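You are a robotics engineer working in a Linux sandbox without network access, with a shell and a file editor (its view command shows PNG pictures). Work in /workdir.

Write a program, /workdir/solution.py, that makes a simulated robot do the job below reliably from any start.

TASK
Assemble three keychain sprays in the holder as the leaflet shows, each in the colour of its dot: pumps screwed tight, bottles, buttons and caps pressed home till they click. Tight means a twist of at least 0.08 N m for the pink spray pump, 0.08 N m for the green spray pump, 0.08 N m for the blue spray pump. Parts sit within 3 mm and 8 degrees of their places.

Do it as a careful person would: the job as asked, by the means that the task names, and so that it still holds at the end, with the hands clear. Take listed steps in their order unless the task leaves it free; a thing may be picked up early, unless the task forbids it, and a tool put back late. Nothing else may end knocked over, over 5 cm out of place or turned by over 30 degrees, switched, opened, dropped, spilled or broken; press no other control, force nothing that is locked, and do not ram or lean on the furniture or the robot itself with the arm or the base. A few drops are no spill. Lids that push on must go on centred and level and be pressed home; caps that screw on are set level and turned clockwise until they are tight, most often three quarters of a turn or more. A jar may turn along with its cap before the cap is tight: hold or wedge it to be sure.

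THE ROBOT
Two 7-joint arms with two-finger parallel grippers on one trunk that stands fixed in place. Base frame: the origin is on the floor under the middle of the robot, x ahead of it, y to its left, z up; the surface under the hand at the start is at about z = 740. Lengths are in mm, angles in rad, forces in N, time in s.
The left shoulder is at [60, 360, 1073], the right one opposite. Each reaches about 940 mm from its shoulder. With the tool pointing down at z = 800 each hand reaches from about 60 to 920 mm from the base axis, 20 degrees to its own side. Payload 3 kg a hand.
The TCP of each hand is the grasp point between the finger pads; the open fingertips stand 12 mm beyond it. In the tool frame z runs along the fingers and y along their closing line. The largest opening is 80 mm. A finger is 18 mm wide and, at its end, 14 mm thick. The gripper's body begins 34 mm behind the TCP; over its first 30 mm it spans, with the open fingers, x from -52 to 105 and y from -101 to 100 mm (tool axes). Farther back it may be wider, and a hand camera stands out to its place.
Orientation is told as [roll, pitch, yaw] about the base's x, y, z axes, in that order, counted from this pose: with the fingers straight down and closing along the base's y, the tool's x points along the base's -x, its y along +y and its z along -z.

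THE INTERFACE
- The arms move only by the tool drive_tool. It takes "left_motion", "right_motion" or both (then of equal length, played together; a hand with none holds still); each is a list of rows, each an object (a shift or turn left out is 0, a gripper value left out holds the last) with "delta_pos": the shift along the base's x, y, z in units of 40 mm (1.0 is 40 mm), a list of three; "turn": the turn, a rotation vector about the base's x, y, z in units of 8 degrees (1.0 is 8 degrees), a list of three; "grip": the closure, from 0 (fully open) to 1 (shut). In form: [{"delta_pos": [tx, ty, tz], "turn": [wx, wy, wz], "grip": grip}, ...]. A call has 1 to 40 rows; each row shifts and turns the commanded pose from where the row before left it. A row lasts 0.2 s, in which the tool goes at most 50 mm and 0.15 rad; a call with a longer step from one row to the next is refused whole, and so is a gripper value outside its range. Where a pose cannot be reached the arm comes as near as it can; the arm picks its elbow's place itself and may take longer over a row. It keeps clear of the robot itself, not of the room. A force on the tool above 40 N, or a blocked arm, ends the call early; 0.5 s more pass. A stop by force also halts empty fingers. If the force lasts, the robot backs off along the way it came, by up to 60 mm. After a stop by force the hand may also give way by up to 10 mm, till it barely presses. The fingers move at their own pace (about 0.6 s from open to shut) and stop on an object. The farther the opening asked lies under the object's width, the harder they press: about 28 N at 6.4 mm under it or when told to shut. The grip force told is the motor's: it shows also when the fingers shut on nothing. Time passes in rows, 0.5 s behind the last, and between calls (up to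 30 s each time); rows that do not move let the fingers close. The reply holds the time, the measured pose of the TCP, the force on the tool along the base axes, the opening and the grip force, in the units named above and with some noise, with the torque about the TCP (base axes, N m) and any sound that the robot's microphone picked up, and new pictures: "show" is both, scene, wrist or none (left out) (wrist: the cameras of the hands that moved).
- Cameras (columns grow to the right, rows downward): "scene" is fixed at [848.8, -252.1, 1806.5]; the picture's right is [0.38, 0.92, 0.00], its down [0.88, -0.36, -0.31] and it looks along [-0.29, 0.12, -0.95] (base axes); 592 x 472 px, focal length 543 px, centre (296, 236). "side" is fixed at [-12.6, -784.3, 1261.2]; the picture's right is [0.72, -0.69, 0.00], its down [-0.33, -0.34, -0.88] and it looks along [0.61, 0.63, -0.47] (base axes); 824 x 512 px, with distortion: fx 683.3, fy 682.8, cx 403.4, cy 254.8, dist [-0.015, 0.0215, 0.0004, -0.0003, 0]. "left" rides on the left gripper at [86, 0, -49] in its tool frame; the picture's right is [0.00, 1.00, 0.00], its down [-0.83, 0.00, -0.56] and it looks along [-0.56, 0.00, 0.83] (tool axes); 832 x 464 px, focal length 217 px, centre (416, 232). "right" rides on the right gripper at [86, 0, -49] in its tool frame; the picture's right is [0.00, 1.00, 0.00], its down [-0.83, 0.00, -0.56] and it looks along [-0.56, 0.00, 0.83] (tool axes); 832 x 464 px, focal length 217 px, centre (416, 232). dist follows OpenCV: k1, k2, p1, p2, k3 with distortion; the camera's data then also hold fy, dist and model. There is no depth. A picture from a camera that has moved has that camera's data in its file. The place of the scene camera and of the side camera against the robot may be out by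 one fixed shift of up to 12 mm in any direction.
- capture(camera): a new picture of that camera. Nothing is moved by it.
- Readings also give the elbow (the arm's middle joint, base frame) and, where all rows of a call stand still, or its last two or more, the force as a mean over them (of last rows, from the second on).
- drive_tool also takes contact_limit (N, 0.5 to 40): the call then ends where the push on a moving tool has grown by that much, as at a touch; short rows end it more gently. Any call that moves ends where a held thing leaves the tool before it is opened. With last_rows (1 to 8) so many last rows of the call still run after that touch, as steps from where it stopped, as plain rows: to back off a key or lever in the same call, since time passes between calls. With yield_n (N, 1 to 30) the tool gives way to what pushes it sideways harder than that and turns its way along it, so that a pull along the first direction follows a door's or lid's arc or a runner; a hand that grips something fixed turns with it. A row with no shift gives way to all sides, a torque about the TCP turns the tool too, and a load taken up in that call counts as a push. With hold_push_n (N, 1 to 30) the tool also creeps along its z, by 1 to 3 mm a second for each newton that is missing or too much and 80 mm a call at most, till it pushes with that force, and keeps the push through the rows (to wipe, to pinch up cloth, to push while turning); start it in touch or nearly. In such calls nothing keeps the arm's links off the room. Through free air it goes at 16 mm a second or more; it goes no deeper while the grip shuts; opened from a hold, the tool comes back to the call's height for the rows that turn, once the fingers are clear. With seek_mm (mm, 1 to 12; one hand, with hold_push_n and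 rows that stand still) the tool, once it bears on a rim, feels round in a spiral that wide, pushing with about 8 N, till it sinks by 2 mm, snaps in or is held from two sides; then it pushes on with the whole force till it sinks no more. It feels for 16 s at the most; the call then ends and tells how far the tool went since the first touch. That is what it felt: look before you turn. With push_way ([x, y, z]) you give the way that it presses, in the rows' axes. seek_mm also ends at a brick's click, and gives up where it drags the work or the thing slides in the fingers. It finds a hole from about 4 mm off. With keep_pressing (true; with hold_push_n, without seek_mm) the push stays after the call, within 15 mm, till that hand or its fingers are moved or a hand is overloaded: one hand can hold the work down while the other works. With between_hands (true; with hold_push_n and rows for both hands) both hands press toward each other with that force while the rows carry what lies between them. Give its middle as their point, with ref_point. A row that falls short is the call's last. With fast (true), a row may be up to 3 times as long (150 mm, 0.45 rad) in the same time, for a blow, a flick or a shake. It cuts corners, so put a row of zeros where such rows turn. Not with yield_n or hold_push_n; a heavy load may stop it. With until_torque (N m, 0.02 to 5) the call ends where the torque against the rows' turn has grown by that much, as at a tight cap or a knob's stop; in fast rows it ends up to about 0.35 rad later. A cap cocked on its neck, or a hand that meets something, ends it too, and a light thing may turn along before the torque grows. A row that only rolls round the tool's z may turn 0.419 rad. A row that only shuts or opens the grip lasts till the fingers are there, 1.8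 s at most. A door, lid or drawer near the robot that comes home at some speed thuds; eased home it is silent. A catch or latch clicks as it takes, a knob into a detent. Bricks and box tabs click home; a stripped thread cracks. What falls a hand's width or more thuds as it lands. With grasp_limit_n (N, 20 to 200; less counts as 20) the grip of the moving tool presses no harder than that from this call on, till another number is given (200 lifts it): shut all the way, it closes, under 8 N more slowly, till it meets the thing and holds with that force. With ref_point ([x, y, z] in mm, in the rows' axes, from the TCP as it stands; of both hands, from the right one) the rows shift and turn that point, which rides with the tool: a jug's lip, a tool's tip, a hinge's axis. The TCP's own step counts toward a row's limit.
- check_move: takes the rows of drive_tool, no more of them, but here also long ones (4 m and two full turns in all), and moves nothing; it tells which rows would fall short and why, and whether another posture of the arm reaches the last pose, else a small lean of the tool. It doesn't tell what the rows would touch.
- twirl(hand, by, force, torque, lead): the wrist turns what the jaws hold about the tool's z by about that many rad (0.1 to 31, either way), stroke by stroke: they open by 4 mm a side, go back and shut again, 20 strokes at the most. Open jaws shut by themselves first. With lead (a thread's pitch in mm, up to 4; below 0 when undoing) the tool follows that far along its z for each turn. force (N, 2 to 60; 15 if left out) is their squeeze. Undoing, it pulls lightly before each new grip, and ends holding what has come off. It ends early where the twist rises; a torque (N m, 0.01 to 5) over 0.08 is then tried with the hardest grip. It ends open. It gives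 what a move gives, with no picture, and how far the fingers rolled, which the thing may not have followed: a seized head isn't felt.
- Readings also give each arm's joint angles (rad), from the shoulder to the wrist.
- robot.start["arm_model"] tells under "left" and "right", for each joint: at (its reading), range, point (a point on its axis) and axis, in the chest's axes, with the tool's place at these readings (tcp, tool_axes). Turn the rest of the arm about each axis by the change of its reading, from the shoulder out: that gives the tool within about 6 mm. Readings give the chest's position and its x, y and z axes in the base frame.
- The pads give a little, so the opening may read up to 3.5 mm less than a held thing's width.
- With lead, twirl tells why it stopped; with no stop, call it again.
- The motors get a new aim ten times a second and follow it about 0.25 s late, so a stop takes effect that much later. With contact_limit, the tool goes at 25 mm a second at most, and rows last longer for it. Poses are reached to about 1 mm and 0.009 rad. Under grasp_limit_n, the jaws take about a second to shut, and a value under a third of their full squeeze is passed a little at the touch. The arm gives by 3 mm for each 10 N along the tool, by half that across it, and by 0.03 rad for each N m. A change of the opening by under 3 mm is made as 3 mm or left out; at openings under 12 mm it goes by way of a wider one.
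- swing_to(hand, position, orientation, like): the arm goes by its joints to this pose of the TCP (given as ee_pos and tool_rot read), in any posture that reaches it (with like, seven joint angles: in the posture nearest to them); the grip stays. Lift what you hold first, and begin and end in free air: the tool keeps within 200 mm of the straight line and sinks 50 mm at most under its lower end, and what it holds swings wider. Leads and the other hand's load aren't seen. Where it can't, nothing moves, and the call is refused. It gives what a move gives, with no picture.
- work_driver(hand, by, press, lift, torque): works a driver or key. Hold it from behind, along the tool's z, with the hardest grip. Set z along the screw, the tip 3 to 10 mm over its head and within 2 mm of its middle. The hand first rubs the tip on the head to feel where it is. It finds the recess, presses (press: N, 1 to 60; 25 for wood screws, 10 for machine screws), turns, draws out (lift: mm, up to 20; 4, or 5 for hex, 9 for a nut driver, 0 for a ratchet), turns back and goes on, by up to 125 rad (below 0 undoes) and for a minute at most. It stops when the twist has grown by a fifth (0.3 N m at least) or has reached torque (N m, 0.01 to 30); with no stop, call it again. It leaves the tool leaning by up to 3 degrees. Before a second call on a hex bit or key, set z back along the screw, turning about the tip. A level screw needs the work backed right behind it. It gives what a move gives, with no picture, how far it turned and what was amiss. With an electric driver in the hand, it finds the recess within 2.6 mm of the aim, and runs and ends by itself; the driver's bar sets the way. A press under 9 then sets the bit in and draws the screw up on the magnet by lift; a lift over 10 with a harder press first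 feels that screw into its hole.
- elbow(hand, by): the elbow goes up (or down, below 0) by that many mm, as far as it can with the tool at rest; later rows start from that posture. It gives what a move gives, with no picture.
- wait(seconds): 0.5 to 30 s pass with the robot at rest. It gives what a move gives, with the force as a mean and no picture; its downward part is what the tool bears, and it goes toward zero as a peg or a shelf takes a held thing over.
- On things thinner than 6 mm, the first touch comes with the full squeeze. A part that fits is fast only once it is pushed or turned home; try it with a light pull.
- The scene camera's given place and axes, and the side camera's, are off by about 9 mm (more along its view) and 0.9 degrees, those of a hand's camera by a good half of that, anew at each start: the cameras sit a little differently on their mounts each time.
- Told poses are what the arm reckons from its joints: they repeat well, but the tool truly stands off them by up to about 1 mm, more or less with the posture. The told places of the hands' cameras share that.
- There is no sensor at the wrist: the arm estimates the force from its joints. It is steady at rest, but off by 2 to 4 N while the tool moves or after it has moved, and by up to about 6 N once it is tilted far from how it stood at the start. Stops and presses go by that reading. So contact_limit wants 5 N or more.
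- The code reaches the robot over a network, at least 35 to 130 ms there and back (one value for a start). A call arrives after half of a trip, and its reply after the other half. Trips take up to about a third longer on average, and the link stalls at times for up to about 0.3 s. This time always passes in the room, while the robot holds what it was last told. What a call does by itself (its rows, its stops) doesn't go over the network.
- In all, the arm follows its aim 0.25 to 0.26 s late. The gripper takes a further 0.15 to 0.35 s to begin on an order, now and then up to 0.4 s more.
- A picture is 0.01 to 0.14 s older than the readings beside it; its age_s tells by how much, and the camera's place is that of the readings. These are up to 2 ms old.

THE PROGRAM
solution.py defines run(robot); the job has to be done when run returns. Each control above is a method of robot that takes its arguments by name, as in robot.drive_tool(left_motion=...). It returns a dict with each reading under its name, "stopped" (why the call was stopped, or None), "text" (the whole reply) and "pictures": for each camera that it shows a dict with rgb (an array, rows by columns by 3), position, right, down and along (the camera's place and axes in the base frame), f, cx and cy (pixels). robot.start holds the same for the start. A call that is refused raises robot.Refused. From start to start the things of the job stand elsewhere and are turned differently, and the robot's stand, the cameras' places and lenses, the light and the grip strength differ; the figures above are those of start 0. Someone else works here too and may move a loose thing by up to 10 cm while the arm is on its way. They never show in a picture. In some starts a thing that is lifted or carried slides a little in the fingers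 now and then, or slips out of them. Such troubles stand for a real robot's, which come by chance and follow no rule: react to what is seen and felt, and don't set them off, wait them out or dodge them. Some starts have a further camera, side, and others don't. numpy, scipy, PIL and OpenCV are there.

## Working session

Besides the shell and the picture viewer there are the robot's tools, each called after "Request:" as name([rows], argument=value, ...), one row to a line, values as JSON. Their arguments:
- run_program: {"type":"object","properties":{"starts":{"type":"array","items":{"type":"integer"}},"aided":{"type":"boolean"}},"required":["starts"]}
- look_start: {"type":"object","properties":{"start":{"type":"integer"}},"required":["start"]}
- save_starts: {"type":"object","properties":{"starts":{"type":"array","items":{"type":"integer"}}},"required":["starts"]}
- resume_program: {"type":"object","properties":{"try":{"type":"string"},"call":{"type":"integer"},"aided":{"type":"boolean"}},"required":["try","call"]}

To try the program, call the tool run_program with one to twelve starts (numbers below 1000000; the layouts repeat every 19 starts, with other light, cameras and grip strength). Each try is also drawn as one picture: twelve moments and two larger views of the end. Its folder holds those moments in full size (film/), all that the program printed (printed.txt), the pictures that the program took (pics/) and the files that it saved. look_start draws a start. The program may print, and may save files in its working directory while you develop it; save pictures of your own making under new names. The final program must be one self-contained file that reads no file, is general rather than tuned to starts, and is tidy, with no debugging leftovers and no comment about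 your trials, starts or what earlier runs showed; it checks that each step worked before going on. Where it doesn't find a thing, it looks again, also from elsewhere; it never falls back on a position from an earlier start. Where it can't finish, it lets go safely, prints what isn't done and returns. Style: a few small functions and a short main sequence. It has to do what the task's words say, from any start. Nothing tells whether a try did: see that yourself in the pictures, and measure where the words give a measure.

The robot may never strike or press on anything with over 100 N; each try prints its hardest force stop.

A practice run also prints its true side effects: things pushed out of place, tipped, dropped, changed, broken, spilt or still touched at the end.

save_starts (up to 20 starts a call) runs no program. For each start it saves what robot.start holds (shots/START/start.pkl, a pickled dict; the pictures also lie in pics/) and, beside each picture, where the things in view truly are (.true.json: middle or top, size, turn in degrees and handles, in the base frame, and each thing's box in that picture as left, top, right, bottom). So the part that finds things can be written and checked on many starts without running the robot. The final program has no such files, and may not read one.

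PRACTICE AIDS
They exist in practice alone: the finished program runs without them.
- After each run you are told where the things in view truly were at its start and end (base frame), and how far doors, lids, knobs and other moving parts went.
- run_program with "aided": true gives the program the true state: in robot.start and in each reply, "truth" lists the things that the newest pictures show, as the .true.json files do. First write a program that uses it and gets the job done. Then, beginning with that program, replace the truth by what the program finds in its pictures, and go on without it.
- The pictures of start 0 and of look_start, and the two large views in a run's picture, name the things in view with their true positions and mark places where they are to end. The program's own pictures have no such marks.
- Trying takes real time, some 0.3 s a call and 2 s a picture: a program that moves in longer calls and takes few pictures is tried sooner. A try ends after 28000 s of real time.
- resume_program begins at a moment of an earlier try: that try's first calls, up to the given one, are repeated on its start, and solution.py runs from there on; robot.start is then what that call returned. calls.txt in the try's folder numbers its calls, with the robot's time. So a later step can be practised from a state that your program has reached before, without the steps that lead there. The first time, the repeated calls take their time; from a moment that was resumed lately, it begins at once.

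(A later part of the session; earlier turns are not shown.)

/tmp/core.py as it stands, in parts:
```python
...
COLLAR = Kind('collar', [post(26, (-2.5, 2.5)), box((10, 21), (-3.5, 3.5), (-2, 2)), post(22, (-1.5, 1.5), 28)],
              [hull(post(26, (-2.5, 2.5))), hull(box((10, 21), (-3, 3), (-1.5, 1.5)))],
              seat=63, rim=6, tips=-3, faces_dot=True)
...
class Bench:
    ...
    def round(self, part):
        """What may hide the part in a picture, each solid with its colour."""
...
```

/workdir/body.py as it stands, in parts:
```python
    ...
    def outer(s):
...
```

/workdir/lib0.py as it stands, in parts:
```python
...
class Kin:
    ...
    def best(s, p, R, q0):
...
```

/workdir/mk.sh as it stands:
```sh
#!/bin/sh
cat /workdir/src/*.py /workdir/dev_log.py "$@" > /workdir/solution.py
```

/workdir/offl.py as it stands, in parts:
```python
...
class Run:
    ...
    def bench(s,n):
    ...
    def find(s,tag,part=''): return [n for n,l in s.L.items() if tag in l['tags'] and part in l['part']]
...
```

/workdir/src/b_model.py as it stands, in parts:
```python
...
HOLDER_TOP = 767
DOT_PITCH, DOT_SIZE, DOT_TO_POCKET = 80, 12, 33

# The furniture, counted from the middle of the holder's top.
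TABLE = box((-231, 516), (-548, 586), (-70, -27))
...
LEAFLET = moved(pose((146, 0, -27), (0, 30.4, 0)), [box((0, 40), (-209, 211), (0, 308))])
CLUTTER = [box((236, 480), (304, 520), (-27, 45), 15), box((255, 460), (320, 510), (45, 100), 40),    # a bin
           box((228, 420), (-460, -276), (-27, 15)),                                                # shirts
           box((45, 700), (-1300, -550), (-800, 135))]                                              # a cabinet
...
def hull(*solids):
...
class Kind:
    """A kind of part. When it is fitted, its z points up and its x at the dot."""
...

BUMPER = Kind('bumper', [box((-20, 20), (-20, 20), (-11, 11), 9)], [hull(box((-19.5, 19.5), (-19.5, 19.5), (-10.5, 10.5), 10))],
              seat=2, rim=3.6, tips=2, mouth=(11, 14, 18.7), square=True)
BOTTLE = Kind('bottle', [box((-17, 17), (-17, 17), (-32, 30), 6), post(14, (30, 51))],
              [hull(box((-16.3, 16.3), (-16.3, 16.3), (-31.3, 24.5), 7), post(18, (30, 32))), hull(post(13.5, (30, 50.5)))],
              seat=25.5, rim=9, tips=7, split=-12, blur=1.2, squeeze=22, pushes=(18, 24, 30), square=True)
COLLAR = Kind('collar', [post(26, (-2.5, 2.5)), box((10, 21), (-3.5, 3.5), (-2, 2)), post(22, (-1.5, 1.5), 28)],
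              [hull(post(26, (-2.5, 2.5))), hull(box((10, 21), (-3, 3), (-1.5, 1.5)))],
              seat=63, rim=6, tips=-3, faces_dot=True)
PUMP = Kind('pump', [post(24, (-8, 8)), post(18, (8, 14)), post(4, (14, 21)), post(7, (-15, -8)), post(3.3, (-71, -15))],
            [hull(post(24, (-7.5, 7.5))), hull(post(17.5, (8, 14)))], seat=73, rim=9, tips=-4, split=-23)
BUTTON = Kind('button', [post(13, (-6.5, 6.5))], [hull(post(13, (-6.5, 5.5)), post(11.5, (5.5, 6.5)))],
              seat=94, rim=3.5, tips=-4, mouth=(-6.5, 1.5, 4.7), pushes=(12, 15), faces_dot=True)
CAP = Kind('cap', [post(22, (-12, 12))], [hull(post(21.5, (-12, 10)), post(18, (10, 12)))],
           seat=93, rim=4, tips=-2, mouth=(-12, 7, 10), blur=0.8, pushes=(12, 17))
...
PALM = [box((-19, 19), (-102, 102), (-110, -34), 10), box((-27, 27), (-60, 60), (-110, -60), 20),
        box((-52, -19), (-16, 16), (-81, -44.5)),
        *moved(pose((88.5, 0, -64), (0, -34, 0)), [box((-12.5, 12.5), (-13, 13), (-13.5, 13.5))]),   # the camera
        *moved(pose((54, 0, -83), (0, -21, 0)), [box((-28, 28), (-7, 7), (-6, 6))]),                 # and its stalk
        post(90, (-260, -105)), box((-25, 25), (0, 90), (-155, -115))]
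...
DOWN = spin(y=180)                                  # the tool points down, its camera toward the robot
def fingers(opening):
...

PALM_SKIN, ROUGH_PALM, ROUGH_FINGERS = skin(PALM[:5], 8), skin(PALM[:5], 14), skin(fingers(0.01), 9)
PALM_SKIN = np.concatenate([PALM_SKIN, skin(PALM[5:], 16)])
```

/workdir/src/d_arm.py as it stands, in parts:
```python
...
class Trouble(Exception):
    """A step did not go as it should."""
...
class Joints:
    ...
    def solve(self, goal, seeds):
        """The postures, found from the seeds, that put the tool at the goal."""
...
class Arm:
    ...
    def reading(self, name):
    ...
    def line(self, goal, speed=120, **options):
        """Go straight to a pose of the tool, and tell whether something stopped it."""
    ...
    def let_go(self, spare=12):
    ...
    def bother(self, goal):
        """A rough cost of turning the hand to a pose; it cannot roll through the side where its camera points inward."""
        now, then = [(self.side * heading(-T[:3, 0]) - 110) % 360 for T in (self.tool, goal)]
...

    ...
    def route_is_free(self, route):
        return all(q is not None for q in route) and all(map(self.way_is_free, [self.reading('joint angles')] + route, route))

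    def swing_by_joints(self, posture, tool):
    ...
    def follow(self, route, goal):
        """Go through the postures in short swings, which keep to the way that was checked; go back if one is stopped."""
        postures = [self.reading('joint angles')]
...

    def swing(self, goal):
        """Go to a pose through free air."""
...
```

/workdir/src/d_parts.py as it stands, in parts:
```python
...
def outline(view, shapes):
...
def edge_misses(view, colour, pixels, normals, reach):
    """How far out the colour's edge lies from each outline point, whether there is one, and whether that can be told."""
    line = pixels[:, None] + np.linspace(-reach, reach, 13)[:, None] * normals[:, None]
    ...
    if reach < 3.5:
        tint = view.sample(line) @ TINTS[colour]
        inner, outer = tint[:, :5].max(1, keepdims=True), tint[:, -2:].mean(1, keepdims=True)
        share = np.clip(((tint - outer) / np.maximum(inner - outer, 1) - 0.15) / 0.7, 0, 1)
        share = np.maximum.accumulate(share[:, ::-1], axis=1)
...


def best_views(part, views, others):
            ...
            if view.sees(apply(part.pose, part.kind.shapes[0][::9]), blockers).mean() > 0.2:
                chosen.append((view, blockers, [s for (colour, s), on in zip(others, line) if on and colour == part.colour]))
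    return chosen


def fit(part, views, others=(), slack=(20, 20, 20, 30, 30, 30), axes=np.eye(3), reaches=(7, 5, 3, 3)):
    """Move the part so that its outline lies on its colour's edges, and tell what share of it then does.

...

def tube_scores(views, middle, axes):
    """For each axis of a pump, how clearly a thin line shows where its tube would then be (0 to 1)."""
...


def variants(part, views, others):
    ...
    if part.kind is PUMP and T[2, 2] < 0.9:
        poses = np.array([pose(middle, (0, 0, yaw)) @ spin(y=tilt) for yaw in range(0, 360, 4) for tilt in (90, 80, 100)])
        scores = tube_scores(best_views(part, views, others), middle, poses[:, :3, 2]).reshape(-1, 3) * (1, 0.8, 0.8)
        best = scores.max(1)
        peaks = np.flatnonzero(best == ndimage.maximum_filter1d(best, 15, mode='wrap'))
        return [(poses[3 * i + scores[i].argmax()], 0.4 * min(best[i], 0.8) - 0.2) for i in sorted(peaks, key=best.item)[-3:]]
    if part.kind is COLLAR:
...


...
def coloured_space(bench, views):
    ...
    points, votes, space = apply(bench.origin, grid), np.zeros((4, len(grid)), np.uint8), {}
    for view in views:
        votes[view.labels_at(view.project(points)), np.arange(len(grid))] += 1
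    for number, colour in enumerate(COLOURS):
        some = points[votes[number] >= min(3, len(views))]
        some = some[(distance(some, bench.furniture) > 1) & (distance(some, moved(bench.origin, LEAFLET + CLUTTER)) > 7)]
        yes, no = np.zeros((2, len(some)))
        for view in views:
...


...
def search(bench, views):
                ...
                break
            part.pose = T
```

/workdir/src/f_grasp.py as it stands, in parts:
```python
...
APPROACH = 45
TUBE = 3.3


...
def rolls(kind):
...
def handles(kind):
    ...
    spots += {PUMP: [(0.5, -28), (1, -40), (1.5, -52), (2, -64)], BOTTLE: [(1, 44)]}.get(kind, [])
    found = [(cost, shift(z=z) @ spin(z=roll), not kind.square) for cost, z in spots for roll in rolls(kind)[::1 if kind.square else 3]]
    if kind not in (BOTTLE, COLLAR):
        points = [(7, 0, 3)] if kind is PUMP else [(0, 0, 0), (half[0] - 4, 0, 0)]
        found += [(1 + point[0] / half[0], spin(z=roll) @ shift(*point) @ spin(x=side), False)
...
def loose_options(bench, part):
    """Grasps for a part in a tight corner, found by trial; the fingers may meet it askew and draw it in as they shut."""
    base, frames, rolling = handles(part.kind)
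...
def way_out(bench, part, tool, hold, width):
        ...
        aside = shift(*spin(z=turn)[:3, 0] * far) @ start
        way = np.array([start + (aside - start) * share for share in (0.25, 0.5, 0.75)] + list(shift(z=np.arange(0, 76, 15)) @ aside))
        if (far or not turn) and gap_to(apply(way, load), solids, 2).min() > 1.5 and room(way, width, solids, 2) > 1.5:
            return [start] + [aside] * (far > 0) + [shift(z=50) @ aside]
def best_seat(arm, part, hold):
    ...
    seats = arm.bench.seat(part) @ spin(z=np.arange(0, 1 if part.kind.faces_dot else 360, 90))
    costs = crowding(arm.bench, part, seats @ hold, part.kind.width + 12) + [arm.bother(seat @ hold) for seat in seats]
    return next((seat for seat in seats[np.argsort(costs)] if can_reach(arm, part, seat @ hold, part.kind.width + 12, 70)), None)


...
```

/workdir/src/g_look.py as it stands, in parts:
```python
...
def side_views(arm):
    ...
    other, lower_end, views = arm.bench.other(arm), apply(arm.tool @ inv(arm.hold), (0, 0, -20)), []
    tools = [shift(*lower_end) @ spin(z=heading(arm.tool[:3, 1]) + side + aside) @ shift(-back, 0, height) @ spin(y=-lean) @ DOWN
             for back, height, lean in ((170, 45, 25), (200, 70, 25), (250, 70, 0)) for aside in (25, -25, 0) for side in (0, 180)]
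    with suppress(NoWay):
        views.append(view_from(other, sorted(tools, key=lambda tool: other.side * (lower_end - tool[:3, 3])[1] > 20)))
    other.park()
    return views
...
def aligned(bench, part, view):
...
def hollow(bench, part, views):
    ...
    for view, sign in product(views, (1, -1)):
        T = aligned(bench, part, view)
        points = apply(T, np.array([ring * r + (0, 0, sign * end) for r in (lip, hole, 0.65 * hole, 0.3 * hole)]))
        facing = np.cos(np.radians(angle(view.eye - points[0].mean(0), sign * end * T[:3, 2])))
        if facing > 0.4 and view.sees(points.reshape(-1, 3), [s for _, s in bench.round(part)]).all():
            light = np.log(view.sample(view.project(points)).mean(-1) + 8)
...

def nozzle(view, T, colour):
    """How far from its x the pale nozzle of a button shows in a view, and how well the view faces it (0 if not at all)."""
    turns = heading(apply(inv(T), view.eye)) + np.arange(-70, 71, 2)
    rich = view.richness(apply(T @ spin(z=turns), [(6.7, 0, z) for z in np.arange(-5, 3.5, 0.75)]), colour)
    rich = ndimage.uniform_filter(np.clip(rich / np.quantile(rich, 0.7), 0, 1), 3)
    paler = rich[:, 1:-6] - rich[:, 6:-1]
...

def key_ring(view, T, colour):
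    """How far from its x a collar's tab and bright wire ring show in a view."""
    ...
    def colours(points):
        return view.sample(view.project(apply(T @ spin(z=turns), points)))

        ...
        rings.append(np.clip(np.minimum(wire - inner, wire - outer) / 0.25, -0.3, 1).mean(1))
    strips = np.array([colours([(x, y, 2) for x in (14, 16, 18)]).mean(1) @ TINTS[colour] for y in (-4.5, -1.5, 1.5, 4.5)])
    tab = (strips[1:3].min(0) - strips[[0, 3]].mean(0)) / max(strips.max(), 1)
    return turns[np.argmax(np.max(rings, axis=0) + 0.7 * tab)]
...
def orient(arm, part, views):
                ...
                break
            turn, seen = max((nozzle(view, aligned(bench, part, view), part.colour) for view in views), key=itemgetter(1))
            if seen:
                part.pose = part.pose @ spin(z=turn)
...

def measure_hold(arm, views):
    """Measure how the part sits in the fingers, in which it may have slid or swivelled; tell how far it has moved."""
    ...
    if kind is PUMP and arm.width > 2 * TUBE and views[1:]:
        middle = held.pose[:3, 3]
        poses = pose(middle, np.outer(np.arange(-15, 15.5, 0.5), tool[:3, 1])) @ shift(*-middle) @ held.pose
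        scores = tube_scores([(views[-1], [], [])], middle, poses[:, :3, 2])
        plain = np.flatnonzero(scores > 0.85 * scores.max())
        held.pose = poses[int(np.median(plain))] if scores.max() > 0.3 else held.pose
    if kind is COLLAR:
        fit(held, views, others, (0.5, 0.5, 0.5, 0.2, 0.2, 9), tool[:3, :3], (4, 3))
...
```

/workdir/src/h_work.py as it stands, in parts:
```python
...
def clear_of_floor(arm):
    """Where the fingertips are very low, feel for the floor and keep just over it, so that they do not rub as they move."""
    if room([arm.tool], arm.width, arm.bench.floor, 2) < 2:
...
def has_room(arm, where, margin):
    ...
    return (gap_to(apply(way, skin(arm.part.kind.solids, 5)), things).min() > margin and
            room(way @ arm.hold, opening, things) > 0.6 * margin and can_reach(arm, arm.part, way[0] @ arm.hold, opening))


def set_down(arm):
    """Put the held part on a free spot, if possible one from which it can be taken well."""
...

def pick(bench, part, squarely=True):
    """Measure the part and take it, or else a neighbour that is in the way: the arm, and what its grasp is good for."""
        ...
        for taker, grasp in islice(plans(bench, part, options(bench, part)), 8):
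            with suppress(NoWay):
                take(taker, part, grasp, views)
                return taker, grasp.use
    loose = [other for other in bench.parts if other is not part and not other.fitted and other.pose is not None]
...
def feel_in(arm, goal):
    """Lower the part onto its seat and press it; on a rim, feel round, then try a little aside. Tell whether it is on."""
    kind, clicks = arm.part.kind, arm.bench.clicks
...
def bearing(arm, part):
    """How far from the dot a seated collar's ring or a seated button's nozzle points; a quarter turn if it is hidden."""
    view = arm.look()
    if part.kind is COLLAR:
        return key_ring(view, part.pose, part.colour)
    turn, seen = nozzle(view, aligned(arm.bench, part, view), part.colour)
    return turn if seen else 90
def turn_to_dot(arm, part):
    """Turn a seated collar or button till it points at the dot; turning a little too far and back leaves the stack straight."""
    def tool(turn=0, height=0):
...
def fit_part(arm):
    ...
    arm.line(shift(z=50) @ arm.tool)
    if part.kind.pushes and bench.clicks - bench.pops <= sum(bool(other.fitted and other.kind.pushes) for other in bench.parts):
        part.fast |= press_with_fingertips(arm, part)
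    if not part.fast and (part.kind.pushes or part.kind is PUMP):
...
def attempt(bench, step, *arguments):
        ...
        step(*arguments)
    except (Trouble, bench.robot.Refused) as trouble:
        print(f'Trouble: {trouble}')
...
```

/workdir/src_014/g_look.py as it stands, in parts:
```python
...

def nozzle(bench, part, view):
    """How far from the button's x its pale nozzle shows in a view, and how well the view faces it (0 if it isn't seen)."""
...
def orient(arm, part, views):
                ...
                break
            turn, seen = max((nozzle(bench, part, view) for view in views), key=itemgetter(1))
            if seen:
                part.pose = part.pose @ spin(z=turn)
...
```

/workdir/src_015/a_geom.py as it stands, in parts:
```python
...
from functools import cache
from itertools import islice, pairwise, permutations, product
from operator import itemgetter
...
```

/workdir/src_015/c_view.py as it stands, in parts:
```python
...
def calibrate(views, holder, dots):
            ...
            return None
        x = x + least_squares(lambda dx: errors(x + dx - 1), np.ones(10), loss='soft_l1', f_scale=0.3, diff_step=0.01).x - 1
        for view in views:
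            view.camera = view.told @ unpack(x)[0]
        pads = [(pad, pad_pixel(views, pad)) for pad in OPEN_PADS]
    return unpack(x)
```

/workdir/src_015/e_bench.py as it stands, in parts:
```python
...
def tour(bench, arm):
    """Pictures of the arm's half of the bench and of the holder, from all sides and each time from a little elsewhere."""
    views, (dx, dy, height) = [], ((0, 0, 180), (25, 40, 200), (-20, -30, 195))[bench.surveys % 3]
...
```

```bash
cd /workdir && export OMP_NUM_THREADS=1 OPENBLAS_NUM_THREADS=1 && sed -i 's/\btrial(/match(/g' src/*.py && python - <<'E'
from sub import *
sub('src/a_geom.py',"from itertools import islice,","from itertools import chain, islice,")
sub('src/b_model.py',
"""BUMPER = Kind('bumper', [box((-20, 20), (-20, 20), (-11, 11), 9)], [hull(box((-19.5, 19.5), (-19.5, 19.5), (-10.5, 10.5), 10))],
""","""BUMPER = Kind('bumper', [box((-20, 20), (-20, 20), (-11, 11), 9)],
              [hull(box((-19.5, 19.5), (-19.5, 19.5), (-10.5, 10.5), 10))],
""",
"""post(18, (30, 32))), hull(post(13.5, (30, 50.5)))],
""","""post(18, (30, 32))),
               hull(post(13.5, (30, 50.5)))],
""",
"""post(4, (14, 21)), post(7, (-15, -8)), post(3.3, (-71, -15))],
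""","""post(4, (14, 21)),
                     post(7, (-15, -8)), post(TUBE, (-71, -15))],
""",
"DOT_PITCH, DOT_SIZE, DOT_TO_POCKET = 80, 12, 33\n","DOT_PITCH, DOT_SIZE, DOT_TO_POCKET = 80, 12, 33\nTUBE = 3.3      # the width of a pump's tube\n",
"""PALM_SKIN, ROUGH_PALM, ROUGH_FINGERS = skin(PALM[:5], 8), skin(PALM[:5], 14), skin(fingers(0.01), 9)
PALM_SKIN = np.concatenate([PALM_SKIN, skin(PALM[5:], 16)])
""","""PALM_SKIN = np.concatenate([skin(PALM[:5], 8), skin(PALM[5:], 16)])
ROUGH_PALM, ROUGH_FINGERS = skin(PALM[:5], 14), skin(fingers(0.01), 9)

""")
sub('src/c_view.py',
"""        x = x + least_squares(lambda dx: errors(x + dx - 1), np.ones(10), loss='soft_l1', f_scale=0.3, diff_step=0.01).x - 1
""","""        result = least_squares(lambda dx: errors(x + dx - 1), np.ones(10), loss='soft_l1', f_scale=0.3, diff_step=0.01)
        x = x + result.x - 1
""",
"""    return unpack(x)
""","""    return unpack(x)

""")
sub('src/d_arm.py',
"it cannot roll through the side where its camera points inward.","it cannot roll through where its camera points inward.",
"""        return all(q is not None for q in route) and all(map(self.way_is_free, [self.reading('joint angles')] + route, route))
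""","""        starts = [self.reading('joint angles')] + route
        return all(q is not None for q in route) and all(map(self.way_is_free, starts, route))
""",
"Go through the postures in short swings, which keep to the way that was checked; go back if one is stopped.","Go through the postures in short swings, which keep to the checked way; go back if one is stopped.")
sub('src/d_parts.py',
"How far out the colour's edge lies from each outline point, whether there is one, and whether that can be told.","How far out the colour's edge lies from each outline point, if there is one, and if that can be told.",
"""                chosen.append((view, blockers, [s for (colour, s), on in zip(others, line) if on and colour == part.colour]))
""","""                alike = [s for (colour, s), on in zip(others, line) if on and colour == part.colour]
                chosen.append((view, blockers, alike))
""",
"""        poses = np.array([pose(middle, (0, 0, yaw)) @ spin(y=tilt) for yaw in range(0, 360, 4) for tilt in (90, 80, 100)])
""","""        poses = np.array([pose(middle, (0, 0, yaw)) @ spin(y=tilt)
                          for yaw in range(0, 360, 4) for tilt in (90, 80, 100)])
""",
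"""        peaks = np.flatnonzero(best == ndimage.maximum_filter1d(best, 15, mode='wrap'))
""","""        peaks = sorted(np.flatnonzero(best == ndimage.maximum_filter1d(best, 15, mode='wrap')), key=best.item)
""",
"for i in sorted(peaks, key=best.item)[-3:]]","for i in peaks[-3:]]",
"""        some = some[(distance(some, bench.furniture) > 1) & (distance(some, moved(bench.origin, LEAFLET + CLUTTER)) > 7)]
""","""        some = some[(distance(some, bench.furniture) > 1) & (distance(some, gaudy) > 7)]
""",
"""    for view in views:
        votes[""","""    gaudy = moved(bench.origin, LEAFLET + CLUTTER)
    for view in views:
        votes[""",
"            part.pose = T\n","            part.pose = T\n\n")
between('src/d_parts.py','def fit(part','def tube_scores','''def outline_errors(part, view, blockers, alike, axes, reach):
    """For points on the part's outline: how they move with its pose, how far they miss the edge, and if they count."""
    points, pixels, normals = outline(view, [apply(part.pose, shape) for shape in part.kind.shapes])
    unit = max(1, part.kind.blur * view.f / norm(view.eye - part.pose[:3, 3]))
    miss, edge, told = edge_misses(view, part.colour, pixels, normals * unit, reach)
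    told &= view.sees(points, blockers) & ~in_the_way(2 * points - view.eye, view.eye, alike).any(0)
    q = apply(inv(view.camera), points)
    slope = np.c_[normals, -(normals * q[:, :2]).sum(1) / q[:, 2]] * view.f / unit / q[:, 2:] @ view.camera[:3, :3].T
    twist = np.radians(np.cross(points - part.pose[:3, 3], slope))
    if part.kind in (PUMP, BUTTON, CAP):
        twist -= np.outer(twist @ part.pose[:3, 2], part.pose[:3, 2])
    return np.c_[slope @ axes, twist @ axes, np.ones(len(q))][told], miss[told], edge[told] | (reach > 3.5)


def fit(part, views, others=(), slack=(20, 20, 20, 30, 30, 30), axes=np.eye(3), reaches=(7, 5, 3, 3)):
    """Move the part so that its outline lies on its colour's edges, and tell what share of it then does.

    slack is how far it may shift along and turn about the axes; others are (colour, solid) round it.
    """
    start, stiff, views = part.pose, 1 / np.r_[slack, 0.3], best_views(part, views, others)
    for reach in reaches:
        errors = [(np.zeros((0, 7)), [], [])] + [outline_errors(part, *view, axes, reach) for view in views]
        slopes, misses, good = map(np.concatenate, zip(*errors))
        gone, step = np.r_[(part.pose - start)[:3, 3] @ axes, turn_between(start, part.pose) @ axes, 0], np.zeros(7)
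        for _ in range(4):
            weights = 0.5 * good / (1 + ((misses - slopes @ step) / (0.7 if reach < 3.5 else reach / 2)) ** 2)
            step = np.linalg.solve(slopes.T * weights @ slopes + np.diag(stiff ** 2),
                                   slopes.T @ (weights * misses) - stiff ** 2 * gone)
        part.pose = pose(part.pose[:3, 3] + axes @ step[:3], axes @ step[3:6]) @ shift(*-part.pose[:3, 3]) @ part.pose
    return (good * np.exp(-(misses - slopes @ step) ** 2 / 2)).sum() / (len(good) + 25)


''')
sub('src/e_bench.py',
"from all sides and each time from a little elsewhere.","from all sides and each time a little elsewhere.",
"""        with suppress(NoWay):
            views.append(view_from(arm, eye @ spin(z=arm.side * (yaw + np.array([0, 25, -25, 50, -50]))) @ shift(x=86) @ DOWN))
""","""        turns = spin(z=arm.side * (yaw + np.array([0, 25, -25, 50, -50])))
        with suppress(NoWay):
            views.append(view_from(arm, eye @ turns @ shift(x=86) @ DOWN))
""")
sub('src/f_grasp.py',
"TUBE = 3.3\n","",
"""not kind.square) for cost, z in spots for roll in rolls(kind)[::1 if kind.square else 3]]
""","""not kind.square)
             for cost, z in spots for roll in rolls(kind)[::1 if kind.square else 3]]
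""",
"Grasps for a part in a tight corner, found by trial; the fingers may meet it askew and draw it in as they shut.","Search for grasps of a part in a tight corner; the fingers may meet it askew and draw it in as they shut.",
"""for share in (0.25, 0.5, 0.75)] + list(""","""for share in (0.25, 0.5, 0.75)] +
                       list(""",
"""    costs = crowding(arm.bench, part, seats @ hold, part.kind.width + 12) + [arm.bother(seat @ hold) for seat in seats]
    return next((seat for seat in seats[np.argsort(costs)] if can_reach(arm, part, seat @ hold, part.kind.width + 12, 70)), None)
""","""    opening = part.kind.width + 12
    costs = crowding(arm.bench, part, seats @ hold, opening) + [arm.bother(seat @ hold) for seat in seats]
    return next((seat for seat in seats[np.argsort(costs)] if can_reach(arm, part, seat @ hold, opening, 70)), None)
""")
sub('src/g_look.py',
"""    tools = [shift(*lower_end) @ spin(z=heading(arm.tool[:3, 1]) + side + aside) @ shift(-back, 0, height) @ spin(y=-lean) @ DOWN
             for back, height, lean in ((170, 45, 25), (200, 70, 25), (250, 70, 0)) for aside in (25, -25, 0) for side in (0, 180)]
    with suppress(NoWay):
        views.append(view_from(other, sorted(tools, key=lambda tool: other.side * (lower_end - tool[:3, 3])[1] > 20)))
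""","""    yaws = [heading(arm.tool[:3, 1]) + side + aside for aside in (25, -25, 0) for side in (0, 180)]
    tools = [pose(lower_end, (0, 0, yaw)) @ shift(-back, 0, height) @ spin(y=-lean) @ DOWN
             for back, height, lean in ((170, 45, 25), (200, 70, 25), (250, 70, 0)) for yaw in yaws]
    with suppress(NoWay):
        views.append(view_from(other, sorted(tools, key=lambda tool: other.side * (lower_end - tool[:3, 3])[1] > 20)))
""",
"How far from its x the pale nozzle of a button shows in a view, and how well the view faces it (0 if not at all).","How far from its x a button's pale nozzle shows in a view, and how well the view faces it (0 if hidden).",
"""@ TINTS[colour] for y in (-4.5, -1.5, 1.5, 4.5)])
""","""@ TINTS[colour]
                       for y in (-4.5, -1.5, 1.5, 4.5)])
""",
"""            turn, seen = max((nozzle(view, aligned(bench, part, view), part.colour) for view in views), key=itemgetter(1))
""","""            turn, seen = max((nozzle(bench, part, view) for view in views), key=itemgetter(1))
""",
"""def nozzle(view, T, colour):""","def nozzle(bench, part, view):",
"""    turns = heading(apply(inv(T), view.eye)) + np.arange(-70, 71, 2)
    rich = view.richness(apply(T @ spin(z=turns), [(6.7, 0, z) for z in np.arange(-5, 3.5, 0.75)]), colour)
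""","""    T = aligned(bench, part, view)
    turns = heading(apply(inv(T), view.eye)) + np.arange(-70, 71, 2)
    rich = view.richness(apply(T @ spin(z=turns), [(6.7, 0, z) for z in np.arange(-5, 3.5, 0.75)]), part.colour)
""",
"def key_ring(view, T, colour):","def key_ring(part, view):",
"        return view.sample(view.project(apply(T @ spin(z=turns), points)))","        return view.sample(view.project(apply(part.pose @ spin(z=turns), points)))",
"mean(1) @ TINTS[colour]\n","mean(1) @ TINTS[part.colour]\n",
'''def measure_hold(arm, views):''',
'''def along_tube(T, axis, view):
    """A pump's pose, swivelled about an axis till its tube lies where a view shows it."""
    middle = T[:3, 3]
    poses = pose(middle, np.outer(np.arange(-15, 15.5, 0.5), axis)) @ shift(*-middle) @ T
    scores = tube_scores([(view, [], [])], middle, poses[:, :3, 2])
    return poses[int(np.median(np.flatnonzero(scores > 0.85 * scores.max())))] if scores.max() > 0.3 else T


def measure_hold(arm, views):''',
"""        middle = held.pose[:3, 3]
        poses = pose(middle, np.outer(np.arange(-15, 15.5, 0.5), tool[:3, 1])) @ shift(*-middle) @ held.pose
        scores = tube_scores([(views[-1], [], [])], middle, poses[:, :3, 2])
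        plain = np.flatnonzero(scores > 0.85 * scores.max())
        held.pose = poses[int(np.median(plain))] if scores.max() > 0.3 else held.pose
""","""        held.pose = along_tube(held.pose, tool[:3, 1], views[-1])
""")
sub('src/h_work.py',
"Where the fingertips are very low, feel for the floor and keep just over it, so that they do not rub as they move.","Where the fingertips are very low, feel for the floor and keep just over it, so that they do not rub on it.",
"""            room(way @ arm.hold, opening, things) > 0.6 * margin and can_reach(""","""            room(way @ arm.hold, opening, things) > 0.6 * margin and
            can_reach(""",
"Lower the part onto its seat and press it; on a rim, feel round, then try a little aside. Tell whether it is on.","Lower the part onto its seat and press it; on a rim, feel round, then try a little aside. Tell if it is on.",
"How far from the dot a seated collar's ring or a seated button's nozzle points; a quarter turn if it is hidden.","How far from the dot a seated collar's ring or button's nozzle points; a quarter turn if it is hidden.",
"Turn a seated collar or button till it points at the dot; turning a little too far and back leaves the stack straight.","Turn a seated collar or button to the dot; going a little too far and back leaves the stack straight.",
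"key_ring(view, part.pose, part.colour)","key_ring(part, view)",
"nozzle(view, aligned(arm.bench, part, view), part.colour)","nozzle(arm.bench, part, view)",
"""    if part.kind.pushes and bench.clicks - bench.pops <= sum(bool(other.fitted and other.kind.pushes) for other in bench.parts):
""","""    earlier_clicks = sum(bool(other.fitted and other.kind.pushes) for other in bench.parts)
    if part.kind.pushes and bench.clicks - bench.pops <= earlier_clicks:
""",
"    except (Trouble, bench.robot.Refused) as trouble:","    except (Trouble, bench.robot.Refused, ValueError) as trouble:")
between('src/h_work.py','def set_down','def pick','''def over_free_place(arm):
    """Bring the held part over a free spot, if possible one from which it can be taken well; return its pose there."""
    def places(margin):
        return islice((T for T in free_places(arm) if has_room(arm, T, margin)), 16)

    roomy = list(places(12))
    for where in chain((T for T in roomy if handy(arm.bench, arm.part, T)), roomy, places(4)):
        with suppress(NoWay):
            arm.swing(shift(z=55) @ where @ arm.hold)
            return where
    raise Trouble(f'there is no room to put the {arm.part} down')


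def set_down(arm):
    goal = over_free_place(arm) @ arm.hold
    arm.line(shift(z=20) @ goal)
    lower(arm, goal, 1.5)
    where = arm.tool @ inv(arm.hold)
    clear_of_floor(arm)
    arm.part.pose = where
    arm.let_go()
    arm.line(arm.tool @ shift(z=-APPROACH))


''')
E
python lint.py; python t9.py 19 23 34 35 2>&1 | cut -c1-220; cat t1.py | head -20
```

```text
long calibrate 25
long loose_options 33
unused run 1706
1715 lines; 0 over 120
--- L0 cpu 35 sim 1216 picks 23 gpum:lm bpum:rm gbut:rm bbut:rm gbot:lm
   forearms [257. 271. 283. 287. 288. 293. 296. 296. 296. 296.] side [270, 270, 270, 269, 269, 269]
--- L4 cpu 32 sim 1202 picks 22 pbum:lm bbum:lm bbot:lm bpum:lm
   forearms [214. 244. 245. 255. 270. 270. 276. 283. 283. 283.] side [268, 300, 268, 270, 270, 270]
--- L15 cpu 33 sim 1183 picks 21 pbot:lm bbot:lm ppum:rm
   forearms [255. 262. 287. 289. 291. 291. 298. 300. 304. 304.] side [268, 268, 270, 270, 270, 270]
--- L16 cpu 31 sim 1206 picks 22 pbot:lm bbot:lm gbut:rm gcap:rm
   forearms [171. 245. 245. 252. 252. 273. 278. 287. 287. 288.] side [268, 268, 268, 269, 269, 269]
from offl import *
from multiprocessing import Pool
def dirof(s): return f'runs/{"009" if s<29 else "010"}_start{s}'
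def one(s):
    b,V,T,H=calibrated(dirof(s))
    t0=time.process_time(); search(b,V); out=[f'--- {s} (layout {s%19}) cpu {time.process_time()-t0:.1f}']
    for p in b.parts:
        t=T.get(p.colour+' '+TN[p.kind.name])
        bad=p.pose is None or p.share<0.48 or (t and norm(apply(p.pose,TC[p.kind.name])-t['centre'])>3.2) or p.rival>p.share-0.08
        if bad: out.append(report(p,T))
    pickle.dump([(str(p),p.pose) for p in b.parts],open(f'/tmp/found{s}.pkl','wb'))
    return '\n'.join(out)
if __name__=='__main__':
    S=[int(a) for a in sys.argv[1:]] or range(19,38)
    with Pool(2) as P:
        for o in P.imap(one,S): print(o)
```

```bash
cd /workdir && export OMP_NUM_THREADS=1 OPENBLAS_NUM_THREADS=1 && sed -i 's/ or p.share<0.48//; s/ or p.rival>p.share-0.08//' t1.py && python t1.py 19 20 23 26 31 34 35 37 && python - <<'E'
from offl import *
R=Run('017_start77'); o=[]
for n in R.find('bearing'):
    b=R.bench(n); p=b.P[R.L[n]['part']]; v=R.view(n)
    o.append(round(float(key_ring(p,v) if p.kind is COLLAR else nozzle(b,p,v)[0])))
print(o)
E
./mk.sh t_full.py
```

```text
--- 19 (layout 0) cpu 6.2
--- 20 (layout 1) cpu 6.0
--- 23 (layout 4) cpu 7.0
--- 26 (layout 7) cpu 9.2
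--- 31 (layout 12) cpu 5.8
--- 34 (layout 15) cpu 7.2
pink collar   sh 0.00 riv 0.00 flip 0.00 err [17.4 10.6 -2. ] tilt 4/0
--- 35 (layout 16) cpu 6.0
--- 37 (layout 18) cpu 6.2
[1, 20, 1, -9, 0, 63, 64, 31, -2, 16, -1, -66, 64, -16, 0]
```

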